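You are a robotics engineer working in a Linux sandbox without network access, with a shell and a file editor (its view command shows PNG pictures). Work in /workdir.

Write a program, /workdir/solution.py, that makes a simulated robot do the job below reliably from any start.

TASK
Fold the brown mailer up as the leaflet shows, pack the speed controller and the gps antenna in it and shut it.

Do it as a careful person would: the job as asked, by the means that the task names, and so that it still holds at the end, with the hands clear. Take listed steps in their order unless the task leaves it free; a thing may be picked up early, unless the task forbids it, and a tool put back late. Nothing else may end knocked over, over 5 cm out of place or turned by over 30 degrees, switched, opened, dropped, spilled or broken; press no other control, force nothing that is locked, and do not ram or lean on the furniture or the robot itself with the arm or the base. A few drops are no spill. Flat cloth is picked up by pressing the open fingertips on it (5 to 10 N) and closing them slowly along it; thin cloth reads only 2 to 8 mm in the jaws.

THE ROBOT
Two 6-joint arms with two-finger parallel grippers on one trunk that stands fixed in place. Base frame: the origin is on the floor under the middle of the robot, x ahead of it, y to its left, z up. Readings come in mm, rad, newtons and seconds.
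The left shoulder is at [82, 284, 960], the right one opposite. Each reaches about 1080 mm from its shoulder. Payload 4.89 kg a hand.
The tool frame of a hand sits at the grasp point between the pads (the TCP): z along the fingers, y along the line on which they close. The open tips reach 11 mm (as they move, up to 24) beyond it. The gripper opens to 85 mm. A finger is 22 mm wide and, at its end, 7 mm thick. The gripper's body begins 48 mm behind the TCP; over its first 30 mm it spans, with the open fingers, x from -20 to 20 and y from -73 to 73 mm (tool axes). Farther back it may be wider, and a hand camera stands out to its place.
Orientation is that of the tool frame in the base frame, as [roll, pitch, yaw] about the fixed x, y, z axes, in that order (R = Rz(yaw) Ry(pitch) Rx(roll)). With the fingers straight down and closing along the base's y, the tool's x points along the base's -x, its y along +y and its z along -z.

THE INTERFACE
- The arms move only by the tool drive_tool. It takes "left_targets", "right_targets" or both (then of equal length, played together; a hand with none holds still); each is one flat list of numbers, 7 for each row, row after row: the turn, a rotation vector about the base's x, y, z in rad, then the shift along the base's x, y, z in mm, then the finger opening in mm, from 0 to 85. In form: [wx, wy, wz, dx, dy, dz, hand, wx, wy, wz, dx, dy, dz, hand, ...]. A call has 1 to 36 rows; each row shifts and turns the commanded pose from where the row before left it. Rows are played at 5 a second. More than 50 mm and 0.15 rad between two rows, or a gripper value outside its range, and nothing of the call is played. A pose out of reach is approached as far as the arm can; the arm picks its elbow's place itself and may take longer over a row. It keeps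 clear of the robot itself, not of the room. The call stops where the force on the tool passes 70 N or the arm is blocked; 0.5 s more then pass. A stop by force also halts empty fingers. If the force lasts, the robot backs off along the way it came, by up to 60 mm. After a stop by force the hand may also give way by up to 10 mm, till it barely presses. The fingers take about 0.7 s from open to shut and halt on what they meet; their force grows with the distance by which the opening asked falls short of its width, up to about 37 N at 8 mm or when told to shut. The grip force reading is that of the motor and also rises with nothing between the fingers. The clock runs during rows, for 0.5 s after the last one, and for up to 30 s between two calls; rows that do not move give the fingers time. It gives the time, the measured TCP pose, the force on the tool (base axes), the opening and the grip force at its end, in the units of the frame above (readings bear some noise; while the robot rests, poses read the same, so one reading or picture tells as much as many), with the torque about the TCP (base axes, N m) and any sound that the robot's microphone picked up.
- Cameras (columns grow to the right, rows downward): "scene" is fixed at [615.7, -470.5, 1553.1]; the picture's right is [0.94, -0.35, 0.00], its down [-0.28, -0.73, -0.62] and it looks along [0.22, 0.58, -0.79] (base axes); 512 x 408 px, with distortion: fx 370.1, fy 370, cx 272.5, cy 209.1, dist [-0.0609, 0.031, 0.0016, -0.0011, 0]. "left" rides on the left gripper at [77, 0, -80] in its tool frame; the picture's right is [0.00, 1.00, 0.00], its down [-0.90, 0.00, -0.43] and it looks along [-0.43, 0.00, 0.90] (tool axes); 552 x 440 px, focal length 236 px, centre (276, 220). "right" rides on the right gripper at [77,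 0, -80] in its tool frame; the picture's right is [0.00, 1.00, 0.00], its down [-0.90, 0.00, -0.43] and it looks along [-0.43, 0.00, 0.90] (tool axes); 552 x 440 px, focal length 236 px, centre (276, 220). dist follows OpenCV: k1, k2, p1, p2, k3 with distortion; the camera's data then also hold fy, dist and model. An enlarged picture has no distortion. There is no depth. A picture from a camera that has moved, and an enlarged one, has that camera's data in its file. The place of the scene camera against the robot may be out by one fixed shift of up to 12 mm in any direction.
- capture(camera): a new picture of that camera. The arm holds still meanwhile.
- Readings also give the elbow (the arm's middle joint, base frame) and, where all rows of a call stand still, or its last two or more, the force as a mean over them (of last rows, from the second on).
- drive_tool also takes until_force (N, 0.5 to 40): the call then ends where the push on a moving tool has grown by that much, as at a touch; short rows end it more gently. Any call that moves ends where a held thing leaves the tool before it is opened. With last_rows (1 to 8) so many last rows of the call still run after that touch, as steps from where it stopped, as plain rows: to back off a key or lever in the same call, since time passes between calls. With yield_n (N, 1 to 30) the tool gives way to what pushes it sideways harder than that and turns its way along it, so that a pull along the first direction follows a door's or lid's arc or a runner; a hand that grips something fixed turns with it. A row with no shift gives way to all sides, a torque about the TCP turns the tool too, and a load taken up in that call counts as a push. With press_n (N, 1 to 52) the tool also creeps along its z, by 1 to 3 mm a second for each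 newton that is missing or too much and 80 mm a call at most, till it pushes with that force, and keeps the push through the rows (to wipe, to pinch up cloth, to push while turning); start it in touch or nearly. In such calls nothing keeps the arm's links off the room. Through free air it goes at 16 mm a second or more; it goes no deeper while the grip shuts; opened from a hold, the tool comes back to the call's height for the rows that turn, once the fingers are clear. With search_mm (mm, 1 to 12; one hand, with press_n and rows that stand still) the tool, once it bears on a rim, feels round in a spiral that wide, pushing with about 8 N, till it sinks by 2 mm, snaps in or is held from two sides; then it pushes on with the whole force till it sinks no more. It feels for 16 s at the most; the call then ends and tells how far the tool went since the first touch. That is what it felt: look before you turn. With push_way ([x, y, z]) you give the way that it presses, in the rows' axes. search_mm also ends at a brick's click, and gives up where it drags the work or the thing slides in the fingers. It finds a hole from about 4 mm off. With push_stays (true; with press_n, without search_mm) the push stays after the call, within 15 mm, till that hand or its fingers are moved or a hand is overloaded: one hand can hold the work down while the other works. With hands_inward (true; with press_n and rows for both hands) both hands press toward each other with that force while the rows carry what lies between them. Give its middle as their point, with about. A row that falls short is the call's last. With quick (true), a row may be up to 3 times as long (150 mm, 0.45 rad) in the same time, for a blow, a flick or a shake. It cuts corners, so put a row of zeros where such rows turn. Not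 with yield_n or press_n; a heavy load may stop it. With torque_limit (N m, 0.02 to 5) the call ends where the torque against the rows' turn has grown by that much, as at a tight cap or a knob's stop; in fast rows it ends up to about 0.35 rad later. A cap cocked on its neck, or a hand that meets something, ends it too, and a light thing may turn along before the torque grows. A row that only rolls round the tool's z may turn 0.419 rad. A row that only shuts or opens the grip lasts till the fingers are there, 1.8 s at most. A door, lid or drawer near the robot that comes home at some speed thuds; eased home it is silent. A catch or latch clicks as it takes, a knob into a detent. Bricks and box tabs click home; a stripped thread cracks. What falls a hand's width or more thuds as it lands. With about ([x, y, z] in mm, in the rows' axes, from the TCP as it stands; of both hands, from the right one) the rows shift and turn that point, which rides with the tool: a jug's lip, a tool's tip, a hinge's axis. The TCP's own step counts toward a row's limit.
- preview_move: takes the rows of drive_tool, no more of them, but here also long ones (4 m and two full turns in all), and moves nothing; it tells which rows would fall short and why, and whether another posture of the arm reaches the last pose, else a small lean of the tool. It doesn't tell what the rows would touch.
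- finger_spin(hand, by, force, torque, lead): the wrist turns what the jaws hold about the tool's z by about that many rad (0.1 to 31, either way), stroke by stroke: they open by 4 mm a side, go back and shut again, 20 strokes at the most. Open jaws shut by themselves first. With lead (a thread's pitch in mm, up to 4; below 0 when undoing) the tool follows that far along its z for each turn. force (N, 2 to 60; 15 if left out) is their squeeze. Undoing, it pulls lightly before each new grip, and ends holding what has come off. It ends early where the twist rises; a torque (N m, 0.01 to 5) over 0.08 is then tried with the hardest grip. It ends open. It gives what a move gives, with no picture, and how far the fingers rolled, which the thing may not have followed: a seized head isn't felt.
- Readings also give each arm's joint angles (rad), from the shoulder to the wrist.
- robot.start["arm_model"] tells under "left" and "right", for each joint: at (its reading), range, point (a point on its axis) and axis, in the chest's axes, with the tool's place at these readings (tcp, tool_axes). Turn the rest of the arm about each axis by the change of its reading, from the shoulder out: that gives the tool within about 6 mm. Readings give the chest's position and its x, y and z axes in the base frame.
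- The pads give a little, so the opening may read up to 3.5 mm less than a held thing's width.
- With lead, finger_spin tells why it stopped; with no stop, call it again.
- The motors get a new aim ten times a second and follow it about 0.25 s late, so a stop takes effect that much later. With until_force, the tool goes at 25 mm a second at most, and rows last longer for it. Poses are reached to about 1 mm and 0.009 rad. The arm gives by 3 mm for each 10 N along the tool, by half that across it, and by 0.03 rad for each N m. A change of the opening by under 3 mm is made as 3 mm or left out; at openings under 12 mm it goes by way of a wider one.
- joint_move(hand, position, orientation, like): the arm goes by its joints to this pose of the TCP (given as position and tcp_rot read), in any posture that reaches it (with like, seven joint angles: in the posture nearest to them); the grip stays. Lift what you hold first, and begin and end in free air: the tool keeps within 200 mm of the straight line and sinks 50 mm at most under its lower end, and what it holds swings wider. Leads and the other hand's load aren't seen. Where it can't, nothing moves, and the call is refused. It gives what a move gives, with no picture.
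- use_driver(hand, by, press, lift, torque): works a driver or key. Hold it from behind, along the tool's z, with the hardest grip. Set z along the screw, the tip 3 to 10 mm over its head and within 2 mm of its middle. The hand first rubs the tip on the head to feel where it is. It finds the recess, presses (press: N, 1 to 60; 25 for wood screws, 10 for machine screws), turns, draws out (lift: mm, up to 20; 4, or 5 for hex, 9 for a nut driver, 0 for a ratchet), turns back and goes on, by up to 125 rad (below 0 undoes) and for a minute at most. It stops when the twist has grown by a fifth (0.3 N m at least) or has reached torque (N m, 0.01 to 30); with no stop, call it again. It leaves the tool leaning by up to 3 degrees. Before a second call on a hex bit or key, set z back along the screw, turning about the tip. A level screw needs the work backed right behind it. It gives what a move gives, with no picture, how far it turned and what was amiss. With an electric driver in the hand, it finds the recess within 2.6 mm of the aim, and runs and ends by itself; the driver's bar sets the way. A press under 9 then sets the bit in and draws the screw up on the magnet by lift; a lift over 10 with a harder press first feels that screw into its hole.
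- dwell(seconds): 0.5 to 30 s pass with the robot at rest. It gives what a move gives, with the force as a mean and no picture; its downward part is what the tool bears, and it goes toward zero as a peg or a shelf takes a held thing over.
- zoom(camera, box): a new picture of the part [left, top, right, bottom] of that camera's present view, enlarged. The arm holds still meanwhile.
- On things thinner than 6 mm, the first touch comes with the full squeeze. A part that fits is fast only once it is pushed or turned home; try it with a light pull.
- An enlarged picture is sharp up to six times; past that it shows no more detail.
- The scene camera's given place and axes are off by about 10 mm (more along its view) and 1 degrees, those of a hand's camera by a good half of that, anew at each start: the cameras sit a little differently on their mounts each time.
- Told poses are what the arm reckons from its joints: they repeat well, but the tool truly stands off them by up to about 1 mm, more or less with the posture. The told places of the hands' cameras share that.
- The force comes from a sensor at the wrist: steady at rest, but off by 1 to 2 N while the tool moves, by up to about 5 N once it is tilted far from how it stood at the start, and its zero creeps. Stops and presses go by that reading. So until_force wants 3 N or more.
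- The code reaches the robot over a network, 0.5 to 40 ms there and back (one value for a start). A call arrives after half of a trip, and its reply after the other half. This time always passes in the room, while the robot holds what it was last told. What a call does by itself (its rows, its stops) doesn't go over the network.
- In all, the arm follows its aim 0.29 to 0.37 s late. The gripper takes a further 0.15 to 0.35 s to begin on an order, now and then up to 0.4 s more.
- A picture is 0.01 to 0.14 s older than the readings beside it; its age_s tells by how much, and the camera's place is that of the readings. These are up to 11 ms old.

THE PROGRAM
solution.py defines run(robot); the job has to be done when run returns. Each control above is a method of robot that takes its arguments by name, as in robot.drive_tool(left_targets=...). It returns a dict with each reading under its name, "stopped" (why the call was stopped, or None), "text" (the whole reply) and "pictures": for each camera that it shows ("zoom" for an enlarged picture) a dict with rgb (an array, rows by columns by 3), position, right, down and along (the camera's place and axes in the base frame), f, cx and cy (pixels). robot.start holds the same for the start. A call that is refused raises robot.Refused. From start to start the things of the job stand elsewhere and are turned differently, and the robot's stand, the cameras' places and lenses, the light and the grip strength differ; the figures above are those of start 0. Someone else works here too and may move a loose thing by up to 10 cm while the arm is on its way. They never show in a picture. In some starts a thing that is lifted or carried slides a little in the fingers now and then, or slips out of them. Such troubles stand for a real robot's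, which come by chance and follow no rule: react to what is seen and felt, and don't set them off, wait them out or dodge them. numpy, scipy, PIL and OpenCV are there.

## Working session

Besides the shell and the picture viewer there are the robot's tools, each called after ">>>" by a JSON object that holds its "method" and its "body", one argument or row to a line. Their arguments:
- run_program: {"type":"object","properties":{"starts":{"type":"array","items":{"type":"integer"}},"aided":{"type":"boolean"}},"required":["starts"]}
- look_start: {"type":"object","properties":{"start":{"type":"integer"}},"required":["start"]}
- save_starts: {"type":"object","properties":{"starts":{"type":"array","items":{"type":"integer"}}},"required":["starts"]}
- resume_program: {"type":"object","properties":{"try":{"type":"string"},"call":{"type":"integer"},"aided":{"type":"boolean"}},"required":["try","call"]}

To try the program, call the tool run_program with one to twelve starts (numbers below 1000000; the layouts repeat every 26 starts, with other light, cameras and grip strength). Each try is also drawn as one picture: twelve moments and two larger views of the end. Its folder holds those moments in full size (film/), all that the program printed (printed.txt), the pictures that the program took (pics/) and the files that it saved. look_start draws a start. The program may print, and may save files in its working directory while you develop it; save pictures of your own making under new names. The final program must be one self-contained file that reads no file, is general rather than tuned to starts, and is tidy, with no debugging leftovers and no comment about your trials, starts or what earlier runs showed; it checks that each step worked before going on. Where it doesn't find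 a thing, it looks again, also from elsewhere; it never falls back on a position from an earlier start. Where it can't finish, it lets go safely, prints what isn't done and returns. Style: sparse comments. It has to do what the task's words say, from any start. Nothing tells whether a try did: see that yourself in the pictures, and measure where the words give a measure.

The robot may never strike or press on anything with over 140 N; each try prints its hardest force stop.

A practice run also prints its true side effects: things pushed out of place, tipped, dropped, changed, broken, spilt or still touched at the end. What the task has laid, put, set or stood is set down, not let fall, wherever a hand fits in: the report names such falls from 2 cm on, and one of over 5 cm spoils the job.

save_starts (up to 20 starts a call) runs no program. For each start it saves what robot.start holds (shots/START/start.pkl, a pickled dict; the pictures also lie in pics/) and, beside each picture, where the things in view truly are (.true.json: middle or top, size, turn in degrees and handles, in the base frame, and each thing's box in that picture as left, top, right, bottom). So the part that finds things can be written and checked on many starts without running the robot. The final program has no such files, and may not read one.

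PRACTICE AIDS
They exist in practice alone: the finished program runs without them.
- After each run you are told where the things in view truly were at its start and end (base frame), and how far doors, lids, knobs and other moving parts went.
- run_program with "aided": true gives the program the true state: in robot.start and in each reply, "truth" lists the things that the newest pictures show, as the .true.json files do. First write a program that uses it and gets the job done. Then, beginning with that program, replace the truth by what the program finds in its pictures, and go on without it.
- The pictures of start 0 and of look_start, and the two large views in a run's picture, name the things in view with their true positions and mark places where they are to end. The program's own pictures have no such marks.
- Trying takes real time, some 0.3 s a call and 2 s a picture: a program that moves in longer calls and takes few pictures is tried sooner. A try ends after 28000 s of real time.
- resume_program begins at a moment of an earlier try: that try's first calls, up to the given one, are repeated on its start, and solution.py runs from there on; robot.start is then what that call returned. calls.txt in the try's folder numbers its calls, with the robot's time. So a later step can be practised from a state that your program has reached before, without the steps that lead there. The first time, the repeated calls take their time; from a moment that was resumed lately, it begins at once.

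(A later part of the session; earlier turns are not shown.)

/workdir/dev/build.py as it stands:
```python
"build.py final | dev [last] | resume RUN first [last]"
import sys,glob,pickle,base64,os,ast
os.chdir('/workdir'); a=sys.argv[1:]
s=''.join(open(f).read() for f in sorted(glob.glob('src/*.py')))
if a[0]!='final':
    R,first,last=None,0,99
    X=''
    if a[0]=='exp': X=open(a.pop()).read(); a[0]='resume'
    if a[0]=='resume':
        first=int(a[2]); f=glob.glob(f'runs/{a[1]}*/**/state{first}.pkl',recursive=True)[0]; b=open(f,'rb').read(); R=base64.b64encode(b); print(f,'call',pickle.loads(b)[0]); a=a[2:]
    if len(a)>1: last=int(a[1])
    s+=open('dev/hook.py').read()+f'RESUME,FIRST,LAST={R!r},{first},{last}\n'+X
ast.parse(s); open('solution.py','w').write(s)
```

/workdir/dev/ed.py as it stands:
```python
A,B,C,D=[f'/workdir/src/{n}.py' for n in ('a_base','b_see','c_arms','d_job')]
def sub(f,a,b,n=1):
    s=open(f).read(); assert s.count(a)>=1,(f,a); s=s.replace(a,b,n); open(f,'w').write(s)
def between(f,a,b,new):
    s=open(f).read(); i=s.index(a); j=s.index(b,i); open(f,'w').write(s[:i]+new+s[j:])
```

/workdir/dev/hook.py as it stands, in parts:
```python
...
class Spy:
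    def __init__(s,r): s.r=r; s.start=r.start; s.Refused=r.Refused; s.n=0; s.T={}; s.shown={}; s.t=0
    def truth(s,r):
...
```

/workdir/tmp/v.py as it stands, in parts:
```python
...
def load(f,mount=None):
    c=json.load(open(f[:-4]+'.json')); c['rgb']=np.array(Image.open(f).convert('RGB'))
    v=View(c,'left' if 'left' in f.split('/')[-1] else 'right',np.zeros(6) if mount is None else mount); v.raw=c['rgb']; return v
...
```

>>> {"method": "run_program", "body": {
  "starts": [2,4,7,8,9,10],
  "aided": true
}}

```text
start 2: the program crashed; ended at 3 s after 2 calls; force stops 0; side effects: none; picture: runs/046_start2/film.png
truly, at the start (base frame, mm): brown mailer middle [714.0, 17.0, 741.0], turned -112.0 degrees; speed controller middle [809.0, 299.0, 748.0], turned -167.0 degrees; brown mailer inside top [718.0, 15.0, 743.0], turned -112.0 degrees; gps antenna middle [800.0, -263.0, 748.0], turned -74.0 degrees; brown mailer right inner wall middle [648.0, -149.0, 741.0], turned to -0.0 degrees (shut 90.0, open 0.0); brown mailer right wall top middle [660.0, -119.0, 741.0], turned to -0.0 degrees (shut 90.0, open 0.0); brown mailer left inner wall middle [780.0, 182.0, 741.0], turned to -0.0 degrees (shut 90.0, open 0.0); brown mailer left front ear middle [678.0, 141.0, 741.0], turned to -0.0 degrees (shut 90.0, open 0.0); brown mailer right front ear middle [602.0, -49.0, 741.0], turned to -0.0 degrees (shut 90.0, open 0.0); brown mailer left wall top middle [768.0, 152.0, 741.0], turned to -0.0 degrees (shut 90.0, open 0.0); brown mailer right outer wall middle [672.0, -88.0, 741.0], turned to -0.0 degrees (shut 90.0, open 0.0); brown mailer left outer wall middle [756.0, 122.0, 741.0], turned to -0.0 degrees (shut 90.0, open 0.0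); brown mailer right back ear middle [750.0, -108.0, 741.0], turned to 0.0 degrees (shut 90.0, open 0.0); brown mailer front wall middle [639.0, 47.0, 741.0], turned to 0.0 degrees (shut 90.0, open 0.0); brown mailer left back ear middle [826.0, 82.0, 741.0], turned to 0.0 degrees (shut 90.0, open 0.0); brown mailer right lid wing middle [829.0, -130.0, 741.0], turned to 0.0 degrees (shut 90.0, open 0.0)
truly, at the end (base frame, mm): brown mailer middle [714.0, 17.0, 741.0], turned -112.0 degrees; speed controller middle [809.0, 299.0, 748.0], turned -167.0 degrees; brown mailer inside top [718.0, 15.0, 743.0], turned -112.0 degrees; gps antenna middle [800.0, -263.0, 748.0], turned -74.0 degrees; brown mailer left inner wall middle [780.0, 182.0, 741.0], turned to -0.0 degrees (shut 90.0, open 0.0); brown mailer left wall top middle [768.0, 152.0, 741.0], turned to -0.0 degrees (shut 90.0, open 0.0); brown mailer left front ear middle [678.0, 141.0, 741.0], turned to -0.0 degrees (shut 90.0, open 0.0); brown mailer left outer wall middle [756.0, 122.0, 741.0], turned to -0.0 degrees (shut 90.0, open 0.0); brown mailer right inner wall middle [648.0, -149.0, 741.0], turned to -0.0 degrees (shut 90.0, open 0.0); brown mailer right lid wing middle [829.0, -130.0, 741.0], turned to 0.0 degrees (shut 90.0, open 0.0); brown mailer right back ear middle [750.0, -108.0, 741.0], turned to 0.0 degrees (shut 90.0, open 0.0); brown mailer right wall top middle [660.0, -119.0, 741.0], turned to -0.0 degrees (shut 90.0, open 0.0); brown mailer right outer wall middle [672.0, -88.0, 741.0], turned to -0.0 degrees (shut 90.0, open 0.0); brown mailer left back ear middle [826.0, 82.0, 741.0], turned to 0.0 degrees (shut 90.0, open 0.0); brown mailer front wall middle [639.0, 47.0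, 741.0], turned to 0.0 degrees (shut 90.0, open 0.0); brown mailer lid middle [863.0, -43.0, 741.0], turned to -0.0 degrees (shut 90.0, open 0.0)
truly, parts that move: brown mailer right inner wall turns from 90 (shut) to 0 (open) degrees: -0 at the start, -0 to -0 on the way, -0 at the end; brown mailer right wall top turns from 90 (shut) to 0 (open) degrees: -0 at the start, -0 to -0 on the way, -0 at the end; brown mailer left inner wall turns from 90 (shut) to 0 (open) degrees: -0 at the start, -0 to -0 on the way, -0 at the end; brown mailer left front ear turns from 90 (shut) to 0 (open) degrees: -0 at the start, -0 to -0 on the way, -0 at the end; brown mailer right front ear turns from 90 (shut) to 0 (open) degrees: -0 at the start, -0 to -0 on the way, -0 at the end; brown mailer left wall top turns from 90 (shut) to 0 (open) degrees: -0 at the start, -0 to -0 on the way, -0 at the end; brown mailer right outer wall turns from 90 (shut) to 0 (open) degrees: -0 at the start, -0 to -0 on the way, -0 at the end; brown mailer left outer wall turns from 90 (shut) to 0 (open) degrees: -0 at the start, -0 to -0 on the way, -0 at the end
Traceback (most recent call last):
  File "solution.py", line 1232, in run
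    SPY=Spy(robot); _run(SPY); log('END',SPY.n,SPY.t)
                    ~~~~^^^^^
  File "solution.py", line 1152, in run
    step()
    ~~~~^^
  File "solution.py", line 1219, in f
    try: step()
         ~~~~^^
  File "solution.py", line 652, in survey
    views = self.look(wide)
  File "solution.py", line 632, in look
    return [self.capture(hand) for hand in poses]
            ~~~~~~~~~~~~^^^^^^
  File "solution.py", line 628, in capture
    return View(self.arms.robot.capture(camera=hand)['pictures'][hand], hand, self.mounts[hand])
                ~~~~~~~~~~~~~~~~~~~~~~~^^^^^^^^^^^^^
  File "solution.py", line 1192, in f
    r=getattr(s.r,name)(**k); s.n+=1; o=s.truth(r); s.shots=getattr(s,'shots',0)+1
                                                            ~~~~~~~~~~~~~~~~~~~~^~
TypeError: unsupported operand type(s) for +: 'function' and 'int'

start 4: the program crashed; ended at 3 s after 2 calls; force stops 0; side effects: none; picture: runs/046_start4/film.png
truly, at the start (base frame, mm): brown mailer middle [823.0, -182.0, 741.0], turned 52.0 degrees; speed controller middle [902.0, 217.0, 748.0], turned 162.0 degrees; brown mailer inside top [820.0, -179.0, 743.0], turned 52.0 degrees; gps antenna middle [968.0, -287.0, 748.0], turned 82.0 degrees; brown mailer left back ear middle [698.0, -214.0, 741.0], turned to 0.0 degrees (shut 90.0, open 0.0); brown mailer left lid wing middle [639.0, -158.0, 741.0], turned to 0.0 degrees (shut 90.0, open 0.0); brown mailer left inner wall middle [715.0, -323.0, 741.0], turned to -0.0 degrees (shut 90.0, open 0.0); brown mailer left wall top middle [734.0, -297.0, 741.0], turned to -0.0 degrees (shut 90.0, open 0.0); brown mailer left outer wall middle [754.0, -271.0, 741.0], turned to -0.0 degrees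 (shut 90.0, open 0.0); brown mailer lid middle [696.0, -84.0, 741.0], turned to -0.0 degrees (shut 90.0, open 0.0); brown mailer back wall middle [759.0, -132.0, 741.0], turned to -0.0 degrees (shut 90.0, open 0.0); brown mailer left front ear middle [824.0, -312.0, 741.0], turned to -0.0 degrees (shut 90.0, open 0.0); brown mailer tuck flap middle [636.0, -38.0, 741.0], turned to -0.0 degrees (shut 90.0, open 0.0)
truly, at the end (base frame, mm): brown mailer middle [823.0, -182.0, 741.0], turned 52.0 degrees; speed controller middle [902.0, 217.0, 748.0], turned 162.0 degrees; brown mailer inside top [820.0, -179.0, 743.0], turned 52.0 degrees; gps antenna middle [968.0, -287.0, 748.0], turned 82.0 degrees; brown mailer left wall top middle [734.0, -297.0, 741.0], turned to -0.0 degrees (shut 90.0, open 0.0); brown mailer left inner wall middle [715.0, -323.0, 741.0], turned to -0.0 degrees (shut 90.0, open 0.0); brown mailer left outer wall middle [754.0, -271.0, 741.0], turned to -0.0 degrees (shut 90.0, open 0.0); brown mailer left front ear middle [824.0, -312.0, 741.0], turned to -0.0 degrees (shut 90.0, open 0.0); brown mailer left back ear middle [698.0, -214.0, 741.0], turned to 0.0 degrees (shut 90.0, open 0.0); brown mailer front wall middle [887.0, -231.0, 741.0], turned to 0.0 degrees (shut 90.0, open 0.0); brown mailer back wall middle [759.0, -132.0, 741.0], turned to -0.0 degrees (shut 90.0, open 0.0); brown mailer left lid wing middle [639.0, -158.0, 741.0], turned to 0.0 degrees (shut 90.0, open 0.0); brown mailer lid middle [696.0, -84.0, 741.0], turned to -0.0 degrees (shut 90.0, open 0.0); brown mailer right front ear middle [949.0, -149.0, 741.0], turned to -0.0 degrees (shut 90.0, open 0.0); brown mailer right outer wall middle [892.0, -92.0,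 741.0], turned to -0.0 degrees (shut 90.0, open 0.0); brown mailer right back ear middle [823.0, -52.0, 741.0], turned to 0.0 degrees (shut 90.0, open 0.0)
truly, parts that move: brown mailer left back ear turns from 90 (shut) to 0 (open) degrees: 0 at the start, 0 to 0 on the way, 0 at the end; brown mailer left lid wing turns from 90 (shut) to 0 (open) degrees: 0 at the start, 0 to 0 on the way, 0 at the end; brown mailer left inner wall turns from 90 (shut) to 0 (open) degrees: -0 at the start, -0 to -0 on the way, -0 at the end; brown mailer left wall top turns from 90 (shut) to 0 (open) degrees: -0 at the start, -0 to -0 on the way, -0 at the end; brown mailer left outer wall turns from 90 (shut) to 0 (open) degrees: -0 at the start, -0 to -0 on the way, -0 at the end; brown mailer lid turns from 90 (shut) to 0 (open) degrees: -0 at the start, -0 to -0 on the way, -0 at the end; brown mailer back wall turns from 90 (shut) to 0 (open) degrees: -0 at the start, -0 to -0 on the way, -0 at the end; brown mailer left front ear turns from 90 (shut) to 0 (open) degrees: -0 at the start, -0 to -0 on the way, -0 at the end
Traceback (most recent call last):
  File "solution.py", line 1232, in run
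    SPY=Spy(robot); _run(SPY); log('END',SPY.n,SPY.t)
                    ~~~~^^^^^
  File "solution.py", line 1152, in run
    step()
    ~~~~^^
  File "solution.py", line 1219, in f
    try: step()
         ~~~~^^
  File "solution.py", line 652, in survey
    views = self.look(wide)
  File "solution.py", line 632, in look
    return [self.capture(hand) for hand in poses]
            ~~~~~~~~~~~~^^^^^^
  File "solution.py", line 628, in capture
    return View(self.arms.robot.capture(camera=hand)['pictures'][hand], hand, self.mounts[hand])
                ~~~~~~~~~~~~~~~~~~~~~~~^^^^^^^^^^^^^
  File "solution.py", line 1192, in f
    r=getattr(s.r,name)(**k); s.n+=1; o=s.truth(r); s.shots=getattr(s,'shots',0)+1
                                                            ~~~~~~~~~~~~~~~~~~~~^~
TypeError: unsupported operand type(s) for +: 'function' and 'int'

start 7: the program crashed; ended at 3 s after 2 calls; force stops 0; side effects: none; picture: runs/046_start7/film.png
truly, at the start (base frame, mm): brown mailer middle [794.0, -198.0, 741.0], turned -47.0 degrees; speed controller middle [818.0, 272.0, 748.0], turned -128.0 degrees; brown mailer inside top [797.0, -195.0, 743.0], turned -47.0 degrees; gps antenna middle [700.0, -369.0, 748.0], turned -157.0 degrees; brown mailer front wall middle [734.0, -252.0, 741.0], turned to 0.0 degrees (shut 90.0, open 0.0); brown mailer left inner wall middle [673.0, -67.0, 741.0], turned to -0.0 degrees (shut 90.0, open 0.0); brown mailer right front ear middle [804.0, -327.0, 741.0], turned to -0.0 degrees (shut 90.0, open 0.0); brown mailer left front ear middle [666.0, -176.0, 741.0], turned to -0.0 degrees (shut 90.0, open 0.0); brown mailer left wall top middle [695.0, -90.0, 741.0], turned to -0.0 degrees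 (shut 90.0, open 0.0); brown mailer left outer wall middle [717.0, -115.0, 741.0], turned to -0.0 degrees (shut 90.0, open 0.0); brown mailer right outer wall middle [870.0, -281.0, 741.0], turned to -0.0 degrees (shut 90.0, open 0.0); brown mailer left back ear middle [783.0, -68.0, 741.0], turned to 0.0 degrees (shut 90.0, open 0.0); brown mailer right wall top middle [892.0, -305.0, 741.0], turned to -0.0 degrees (shut 90.0, open 0.0); brown mailer right inner wall middle [914.0, -329.0, 741.0], turned to -0.0 degrees (shut 90.0, open 0.0)
truly, at the end (base frame, mm): brown mailer middle [794.0, -198.0, 741.0], turned -47.0 degrees; speed controller middle [818.0, 272.0, 748.0], turned -128.0 degrees; brown mailer inside top [797.0, -195.0, 743.0], turned -47.0 degrees; gps antenna middle [700.0, -369.0, 748.0], turned -157.0 degrees; brown mailer right front ear middle [804.0, -327.0, 741.0], turned to -0.0 degrees (shut 90.0, open 0.0); brown mailer front wall middle [734.0, -252.0, 741.0], turned to 0.0 degrees (shut 90.0, open 0.0); brown mailer right outer wall middle [870.0, -281.0, 741.0], turned to -0.0 degrees (shut 90.0, open 0.0); brown mailer right wall top middle [892.0, -305.0, 741.0], turned to -0.0 degrees (shut 90.0, open 0.0); brown mailer right inner wall middle [914.0, -329.0, 741.0], turned to -0.0 degrees (shut 90.0, open 0.0); brown mailer left front ear middle [666.0, -176.0, 741.0], turned to -0.0 degrees (shut 90.0, open 0.0); brown mailer right back ear middle [921.0, -219.0, 741.0], turned to 0.0 degrees (shut 90.0, open 0.0); brown mailer back wall middle [853.0, -143.0, 741.0], turned to -0.0 degrees (shut 90.0, open 0.0); brown mailer left outer wall middle [717.0, -115.0, 741.0], turned to -0.0 degrees (shut 90.0, open 0.0); brown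 mailer left wall top middle [695.0, -90.0, 741.0], turned to -0.0 degrees (shut 90.0, open 0.0); brown mailer left back ear middle [783.0, -68.0, 741.0], turned to 0.0 degrees (shut 90.0, open 0.0); brown mailer left inner wall middle [673.0, -67.0, 741.0], turned to -0.0 degrees (shut 90.0, open 0.0)
truly, parts that move: brown mailer front wall turns from 90 (shut) to 0 (open) degrees: 0 at the start, 0 to 0 on the way, 0 at the end; brown mailer left inner wall turns from 90 (shut) to 0 (open) degrees: -0 at the start, -0 to -0 on the way, -0 at the end; brown mailer right front ear turns from 90 (shut) to 0 (open) degrees: -0 at the start, -0 to -0 on the way, -0 at the end; brown mailer left front ear turns from 90 (shut) to 0 (open) degrees: -0 at the start, -0 to -0 on the way, -0 at the end; brown mailer left wall top turns from 90 (shut) to 0 (open) degrees: -0 at the start, -0 to -0 on the way, -0 at the end; brown mailer left outer wall turns from 90 (shut) to 0 (open) degrees: -0 at the start, -0 to -0 on the way, -0 at the end; brown mailer right outer wall turns from 90 (shut) to 0 (open) degrees: -0 at the start, -0 to -0 on the way, -0 at the end; brown mailer left back ear turns from 90 (shut) to 0 (open) degrees: 0 at the start, 0 to 0 on the way, 0 at the end
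Traceback (most recent call last):
  File "solution.py", line 1232, in run
    SPY=Spy(robot); _run(SPY); log('END',SPY.n,SPY.t)
                    ~~~~^^^^^
  File "solution.py", line 1152, in run
    step()
    ~~~~^^
  File "solution.py", line 1219, in f
    try: step()
         ~~~~^^
  File "solution.py", line 652, in survey
    views = self.look(wide)
  File "solution.py", line 632, in look
    return [self.capture(hand) for hand in poses]
            ~~~~~~~~~~~~^^^^^^
  File "solution.py", line 628, in capture
    return View(self.arms.robot.capture(camera=hand)['pictures'][hand], hand, self.mounts[hand])
                ~~~~~~~~~~~~~~~~~~~~~~~^^^^^^^^^^^^^
  File "solution.py", line 1192, in f
    r=getattr(s.r,name)(**k); s.n+=1; o=s.truth(r); s.shots=getattr(s,'shots',0)+1
                                                            ~~~~~~~~~~~~~~~~~~~~^~
TypeError: unsupported operand type(s) for +: 'function' and 'int'

start 8: the program crashed; ended at 3 s after 2 calls; force stops 0; side effects: none; picture: runs/046_start8/film.png
truly, at the start (base frame, mm): brown mailer middle [757.0, -19.0, 741.0], turned -62.0 degrees; speed controller middle [716.0, 254.0, 748.0], turned 28.0 degrees; brown mailer inside top [760.0, -17.0, 743.0], turned -62.0 degrees; gps antenna middle [719.0, -289.0, 748.0], turned -75.0 degrees; brown mailer left inner wall middle [672.0, 137.0, 741.0], turned to -0.0 degrees (shut 90.0, open 0.0); brown mailer left wall top middle [688.0, 109.0, 741.0], turned to -0.0 degrees (shut 90.0, open 0.0); brown mailer left outer wall middle [703.0, 80.0, 741.0], turned to -0.0 degrees (shut 90.0, open 0.0); brown mailer left front ear middle [638.0, 33.0, 741.0], turned to -0.0 degrees (shut 90.0, open 0.0); brown mailer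 left back ear middle [778.0, 109.0, 741.0], turned to 0.0 degrees (shut 90.0, open 0.0); brown mailer front wall middle [686.0, -57.0, 741.0], turned to 0.0 degrees (shut 90.0, open 0.0); brown mailer left lid wing middle [854.0, 139.0, 741.0], turned to 0.0 degrees (shut 90.0, open 0.0); brown mailer back wall middle [828.0, 19.0, 741.0], turned to -0.0 degrees (shut 90.0, open 0.0); brown mailer right front ear middle [735.0, -147.0, 741.0], turned to -0.0 degrees (shut 90.0, open 0.0); brown mailer lid middle [898.0, 57.0, 741.0], turned to -0.0 degrees (shut 90.0, open 0.0); brown mailer right outer wall middle [810.0, -119.0, 741.0], turned to -0.0 degrees (shut 90.0, open 0.0)
truly, at the end (base frame, mm): brown mailer middle [757.0, -19.0, 741.0], turned -62.0 degrees; speed controller middle [716.0, 254.0, 748.0], turned 28.0 degrees; brown mailer inside top [760.0, -17.0, 743.0], turned -62.0 degrees; gps antenna middle [719.0, -289.0, 748.0], turned -75.0 degrees; brown mailer right inner wall middle [841.0, -176.0, 741.0], turned to -0.0 degrees (shut 90.0, open 0.0); brown mailer right front ear middle [735.0, -147.0, 741.0], turned to -0.0 degrees (shut 90.0, open 0.0); brown mailer right wall top middle [826.0, -148.0, 741.0], turned to -0.0 degrees (shut 90.0, open 0.0); brown mailer left inner wall middle [672.0, 137.0, 741.0], turned to -0.0 degrees (shut 90.0, open 0.0); brown mailer left lid wing middle [854.0, 139.0, 741.0], turned to 0.0 degrees (shut 90.0, open 0.0); brown mailer right outer wall middle [810.0, -119.0, 741.0], turned to -0.0 degrees (shut 90.0, open 0.0); brown mailer left back ear middle [778.0, 109.0, 741.0], turned to 0.0 degrees (shut 90.0, open 0.0); brown mailer left wall top middle [688.0, 109.0, 741.0], turned to -0.0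 degrees (shut 90.0, open 0.0); brown mailer left outer wall middle [703.0, 80.0, 741.0], turned to -0.0 degrees (shut 90.0, open 0.0); brown mailer front wall middle [686.0, -57.0, 741.0], turned to 0.0 degrees (shut 90.0, open 0.0); brown mailer right back ear middle [875.0, -72.0, 741.0], turned to 0.0 degrees (shut 90.0, open 0.0); brown mailer lid middle [898.0, 57.0, 741.0], turned to -0.0 degrees (shut 90.0, open 0.0)
truly, parts that move: brown mailer left inner wall turns from 90 (shut) to 0 (open) degrees: -0 at the start, -0 to -0 on the way, -0 at the end; brown mailer left wall top turns from 90 (shut) to 0 (open) degrees: -0 at the start, -0 to -0 on the way, -0 at the end; brown mailer left outer wall turns from 90 (shut) to 0 (open) degrees: -0 at the start, -0 to -0 on the way, -0 at the end; brown mailer left front ear turns from 90 (shut) to 0 (open) degrees: -0 at the start, -0 to -0 on the way, -0 at the end; brown mailer left back ear turns from 90 (shut) to 0 (open) degrees: 0 at the start, 0 to 0 on the way, 0 at the end; brown mailer front wall turns from 90 (shut) to 0 (open) degrees: 0 at the start, 0 to 0 on the way, 0 at the end; brown mailer left lid wing turns from 90 (shut) to 0 (open) degrees: 0 at the start, 0 to 0 on the way, 0 at the end; brown mailer back wall turns from 90 (shut) to 0 (open) degrees: -0 at the start, -0 to -0 on the way, -0 at the end
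Traceback (most recent call last):
  File "solution.py", line 1232, in run
    SPY=Spy(robot); _run(SPY); log('END',SPY.n,SPY.t)
                    ~~~~^^^^^
  File "solution.py", line 1152, in run
    step()
    ~~~~^^
  File "solution.py", line 1219, in f
    try: step()
         ~~~~^^
  File "solution.py", line 652, in survey
    views = self.look(wide)
  File "solution.py", line 632, in look
    return [self.capture(hand) for hand in poses]
            ~~~~~~~~~~~~^^^^^^
  File "solution.py", line 628, in capture
    return View(self.arms.robot.capture(camera=hand)['pictures'][hand], hand, self.mounts[hand])
                ~~~~~~~~~~~~~~~~~~~~~~~^^^^^^^^^^^^^
  File "solution.py", line 1192, in f
    r=getattr(s.r,name)(**k); s.n+=1; o=s.truth(r); s.shots=getattr(s,'shots',0)+1
                                                            ~~~~~~~~~~~~~~~~~~~~^~
TypeError: unsupported operand type(s) for +: 'function' and 'int'

start 9: the program crashed; ended at 3 s after 2 calls; force stops 0; side effects: none; picture: runs/046_start9/film.png
truly, at the start (base frame, mm): brown mailer middle [777.0, -2.0, 741.0], turned -108.0 degrees; speed controller middle [757.0, 303.0, 748.0], turned 16.0 degrees; brown mailer inside top [781.0, -3.0, 743.0], turned -108.0 degrees; gps antenna middle [809.0, -270.0, 748.0], turned 59.0 degrees; brown mailer left front ear middle [732.0, 120.0, 741.0], turned to -0.0 degrees (shut 90.0, open 0.0); brown mailer right inner wall middle [723.0, -171.0, 741.0], turned to -0.0 degrees (shut 90.0, open 0.0); brown mailer front wall middle [700.0, 23.0, 741.0], turned to 0.0 degrees (shut 90.0, open 0.0); brown mailer right wall top middle [733.0, -141.0, 741.0], turned to -0.0 degrees (shut 90.0, open 0.0); brown mailer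 left wall top middle [821.0, 137.0, 741.0], turned to -0.0 degrees (shut 90.0, open 0.0); brown mailer left outer wall middle [811.0, 106.0, 741.0], turned to -0.0 degrees (shut 90.0, open 0.0); brown mailer left inner wall middle [831.0, 167.0, 741.0], turned to -0.0 degrees (shut 90.0, open 0.0); brown mailer right outer wall middle [743.0, -110.0, 741.0], turned to -0.0 degrees (shut 90.0, open 0.0); brown mailer right front ear middle [670.0, -75.0, 741.0], turned to -0.0 degrees (shut 90.0, open 0.0); brown mailer right back ear middle [822.0, -124.0, 741.0], turned to 0.0 degrees (shut 90.0, open 0.0); brown mailer left back ear middle [884.0, 71.0, 741.0], turned to 0.0 degrees (shut 90.0, open 0.0); brown mailer right lid wing middle [902.0, -140.0, 741.0], turned to 0.0 degrees (shut 90.0, open 0.0)
truly, at the end (base frame, mm): brown mailer middle [777.0, -2.0, 741.0], turned -108.0 degrees; speed controller middle [757.0, 303.0, 748.0], turned 16.0 degrees; brown mailer inside top [781.0, -3.0, 743.0], turned -108.0 degrees; gps antenna middle [809.0, -270.0, 748.0], turned 59.0 degrees; brown mailer right inner wall middle [723.0, -171.0, 741.0], turned to -0.0 degrees (shut 90.0, open 0.0); brown mailer left inner wall middle [831.0, 167.0, 741.0], turned to -0.0 degrees (shut 90.0, open 0.0); brown mailer right wall top middle [733.0, -141.0, 741.0], turned to -0.0 degrees (shut 90.0, open 0.0); brown mailer left wall top middle [821.0, 137.0, 741.0], turned to -0.0 degrees (shut 90.0, open 0.0); brown mailer left front ear middle [732.0, 120.0, 741.0], turned to -0.0 degrees (shut 90.0, open 0.0); brown mailer right back ear middle [822.0, -124.0, 741.0], turned to 0.0 degrees (shut 90.0, open 0.0); brown mailer right outer wall middle [743.0, -110.0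, 741.0], turned to -0.0 degrees (shut 90.0, open 0.0); brown mailer left outer wall middle [811.0, 106.0, 741.0], turned to -0.0 degrees (shut 90.0, open 0.0); brown mailer right lid wing middle [902.0, -140.0, 741.0], turned to 0.0 degrees (shut 90.0, open 0.0); brown mailer right front ear middle [670.0, -75.0, 741.0], turned to -0.0 degrees (shut 90.0, open 0.0); brown mailer left back ear middle [884.0, 71.0, 741.0], turned to 0.0 degrees (shut 90.0, open 0.0); brown mailer front wall middle [700.0, 23.0, 741.0], turned to 0.0 degrees (shut 90.0, open 0.0)
truly, parts that move: brown mailer left front ear turns from 90 (shut) to 0 (open) degrees: -0 at the start, -0 to -0 on the way, -0 at the end; brown mailer right inner wall turns from 90 (shut) to 0 (open) degrees: -0 at the start, -0 to -0 on the way, -0 at the end; brown mailer front wall turns from 90 (shut) to 0 (open) degrees: 0 at the start, 0 to 0 on the way, 0 at the end; brown mailer right wall top turns from 90 (shut) to 0 (open) degrees: -0 at the start, -0 to -0 on the way, -0 at the end; brown mailer left wall top turns from 90 (shut) to 0 (open) degrees: -0 at the start, -0 to -0 on the way, -0 at the end; brown mailer left outer wall turns from 90 (shut) to 0 (open) degrees: -0 at the start, -0 to -0 on the way, -0 at the end; brown mailer left inner wall turns from 90 (shut) to 0 (open) degrees: -0 at the start, -0 to -0 on the way, -0 at the end; brown mailer right outer wall turns from 90 (shut) to 0 (open) degrees: -0 at the start, -0 to -0 on the way, -0 at the end
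Traceback (most recent call last):
  File "solution.py", line 1232, in run
    SPY=Spy(robot); _run(SPY); log('END',SPY.n,SPY.t)
                    ~~~~^^^^^
  File "solution.py", line 1152, in run
    step()
    ~~~~^^
  File "solution.py", line 1219, in f
    try: step()
         ~~~~^^
  File "solution.py", line 652, in survey
    views = self.look(wide)
  File "solution.py", line 632, in look
    return [self.capture(hand) for hand in poses]
            ~~~~~~~~~~~~^^^^^^
  File "solution.py", line 628, in capture
    return View(self.arms.robot.capture(camera=hand)['pictures'][hand], hand, self.mounts[hand])
                ~~~~~~~~~~~~~~~~~~~~~~~^^^^^^^^^^^^^
  File "solution.py", line 1192, in f
    r=getattr(s.r,name)(**k); s.n+=1; o=s.truth(r); s.shots=getattr(s,'shots',0)+1
                                                            ~~~~~~~~~~~~~~~~~~~~^~
TypeError: unsupported operand type(s) for +: 'function' and 'int'

start 10: the program crashed; ended at 3 s after 2 calls; force stops 0; side effects: none; picture: runs/046_start10/film.png
truly, at the start (base frame, mm): brown mailer middle [771.0, -42.0, 741.0], turned -28.0 degrees; speed controller middle [726.0, 342.0, 748.0], turned -112.0 degrees; brown mailer inside top [773.0, -38.0, 743.0], turned -28.0 degrees; gps antenna middle [692.0, -204.0, 748.0], turned 158.0 degrees; brown mailer left front ear middle [643.0, -65.0, 741.0], turned to -0.0 degrees (shut 90.0, open 0.0); brown mailer front wall middle [733.0, -113.0, 741.0], turned to 0.0 degrees (shut 90.0, open 0.0); brown mailer left inner wall middle [613.0, 40.0, 741.0], turned to -0.0 degrees (shut 90.0, open 0.0); brown mailer right front ear middle [825.0, -160.0, 741.0], turned to -0.0 degrees (shut 90.0, open 0.0); brown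 mailer left wall top middle [641.0, 26.0, 741.0], turned to -0.0 degrees (shut 90.0, open 0.0); brown mailer left back ear middle [717.0, 76.0, 741.0], turned to 0.0 degrees (shut 90.0, open 0.0); brown mailer left outer wall middle [671.0, 10.0, 741.0], turned to -0.0 degrees (shut 90.0, open 0.0); brown mailer left lid wing middle [762.0, 144.0, 741.0], turned to 0.0 degrees (shut 90.0, open 0.0)
truly, at the end (base frame, mm): brown mailer middle [771.0, -42.0, 741.0], turned -28.0 degrees; speed controller middle [726.0, 342.0, 748.0], turned -112.0 degrees; brown mailer inside top [773.0, -38.0, 743.0], turned -28.0 degrees; gps antenna middle [692.0, -204.0, 748.0], turned 158.0 degrees; brown mailer right front ear middle [825.0, -160.0, 741.0], turned to -0.0 degrees (shut 90.0, open 0.0); brown mailer left lid wing middle [762.0, 144.0, 741.0], turned to 0.0 degrees (shut 90.0, open 0.0); brown mailer tuck flap middle [880.0, 167.0, 741.0], turned to -0.0 degrees (shut 90.0, open 0.0); brown mailer front wall middle [733.0, -113.0, 741.0], turned to 0.0 degrees (shut 90.0, open 0.0); brown mailer lid middle [845.0, 100.0, 741.0], turned to -0.0 degrees (shut 90.0, open 0.0); brown mailer left back ear middle [717.0, 76.0, 741.0], turned to 0.0 degrees (shut 90.0, open 0.0); brown mailer right outer wall middle [871.0, -94.0, 741.0], turned to -0.0 degrees (shut 90.0, open 0.0); brown mailer right wall top middle [900.0, -110.0, 741.0], turned to -0.0 degrees (shut 90.0, open 0.0); brown mailer right inner wall middle [928.0, -124.0, 741.0], turned to -0.0 degrees (shut 90.0, open 0.0); brown mailer left front ear middle [643.0, -65.0, 741.0], turned to -0.0 degrees (shut 90.0, open 0.0); brown mailer back wall middle [808.0, 30.0, 741.0], turned to -0.0 degrees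 (shut 90.0, open 0.0); brown mailer left inner wall middle [613.0, 40.0, 741.0], turned to -0.0 degrees (shut 90.0, open 0.0)
truly, parts that move: brown mailer left front ear turns from 90 (shut) to 0 (open) degrees: -0 at the start, -0 to -0 on the way, -0 at the end; brown mailer front wall turns from 90 (shut) to 0 (open) degrees: 0 at the start, 0 to 0 on the way, 0 at the end; brown mailer left inner wall turns from 90 (shut) to 0 (open) degrees: -0 at the start, -0 to -0 on the way, -0 at the end; brown mailer right front ear turns from 90 (shut) to 0 (open) degrees: -0 at the start, -0 to -0 on the way, -0 at the end; brown mailer left wall top turns from 90 (shut) to 0 (open) degrees: -0 at the start, -0 to -0 on the way, -0 at the end; brown mailer left back ear turns from 90 (shut) to 0 (open) degrees: 0 at the start, 0 to 0 on the way, 0 at the end; brown mailer left outer wall turns from 90 (shut) to 0 (open) degrees: -0 at the start, -0 to -0 on the way, -0 at the end; brown mailer left lid wing turns from 90 (shut) to 0 (open) degrees: 0 at the start, 0 to 0 on the way, 0 at the end
Traceback (most recent call last):
  File "solution.py", line 1232, in run
    SPY=Spy(robot); _run(SPY); log('END',SPY.n,SPY.t)
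                    ~~~~^^^^^
  File "solution.py", line 1152, in run
    step()
    ~~~~^^
  File "solution.py", line 1219, in f
    try: step()
         ~~~~^^
  File "solution.py", line 652, in survey
    views = self.look(wide)
  File "solution.py", line 632, in look
    return [self.capture(hand) for hand in poses]
            ~~~~~~~~~~~~^^^^^^
  File "solution.py", line 628, in capture
    return View(self.arms.robot.capture(camera=hand)['pictures'][hand], hand, self.mounts[hand])
                ~~~~~~~~~~~~~~~~~~~~~~~^^^^^^^^^^^^^
  File "solution.py", line 1192, in f
    r=getattr(s.r,name)(**k); s.n+=1; o=s.truth(r); s.shots=getattr(s,'shots',0)+1
                                                            ~~~~~~~~~~~~~~~~~~~~^~
TypeError: unsupported operand type(s) for +: 'function' and 'int'
```

```bash
cd /workdir && python3 - <<'E'
exec(open('dev/ed.py').read())
H='/workdir/dev/hook.py'
sub(H,"s.shots=getattr(s,'shots',0)+1","s.shots+=1")
sub(H,"s.n=0; s.T={}","s.n=0; s.shots=0; s.T={}")
E
cat > dev/smoke.py <<'E'
import pickle,os,runpy,tempfile
S=pickle.load(open('/workdir/shots/0/start.pkl','rb'))
os.chdir(tempfile.mkdtemp())
class R:
    start=S
    class Refused(Exception): pass
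    def __init__(s): s.r={**S,'stopped':None,'text':''}
    def drive_tool(s,**k):
        import numpy as np
        for h in ('left','right'):
            if h+'_targets' in k: s.r[h+'_position']=list(np.array(s.r[h+'_position'])+np.array(k[h+'_targets']).reshape(-1,7)[:,3:6].sum(0))
        return dict(s.r)
    def capture(s,camera): return {'pictures':{camera:S['pictures'][camera]}}
runpy.run_path('/workdir/solution.py')['run'](R())
E
python3 dev/build.py dev && python3 dev/smoke.py 2>&1 | tail -3
```

```text
Stopped: the speed controller could not be picked up. Not done: fold the front wall, fold the back wall, fold the first side, fold the second side, pack the items, fold the flaps of the lid, shut the lid
```

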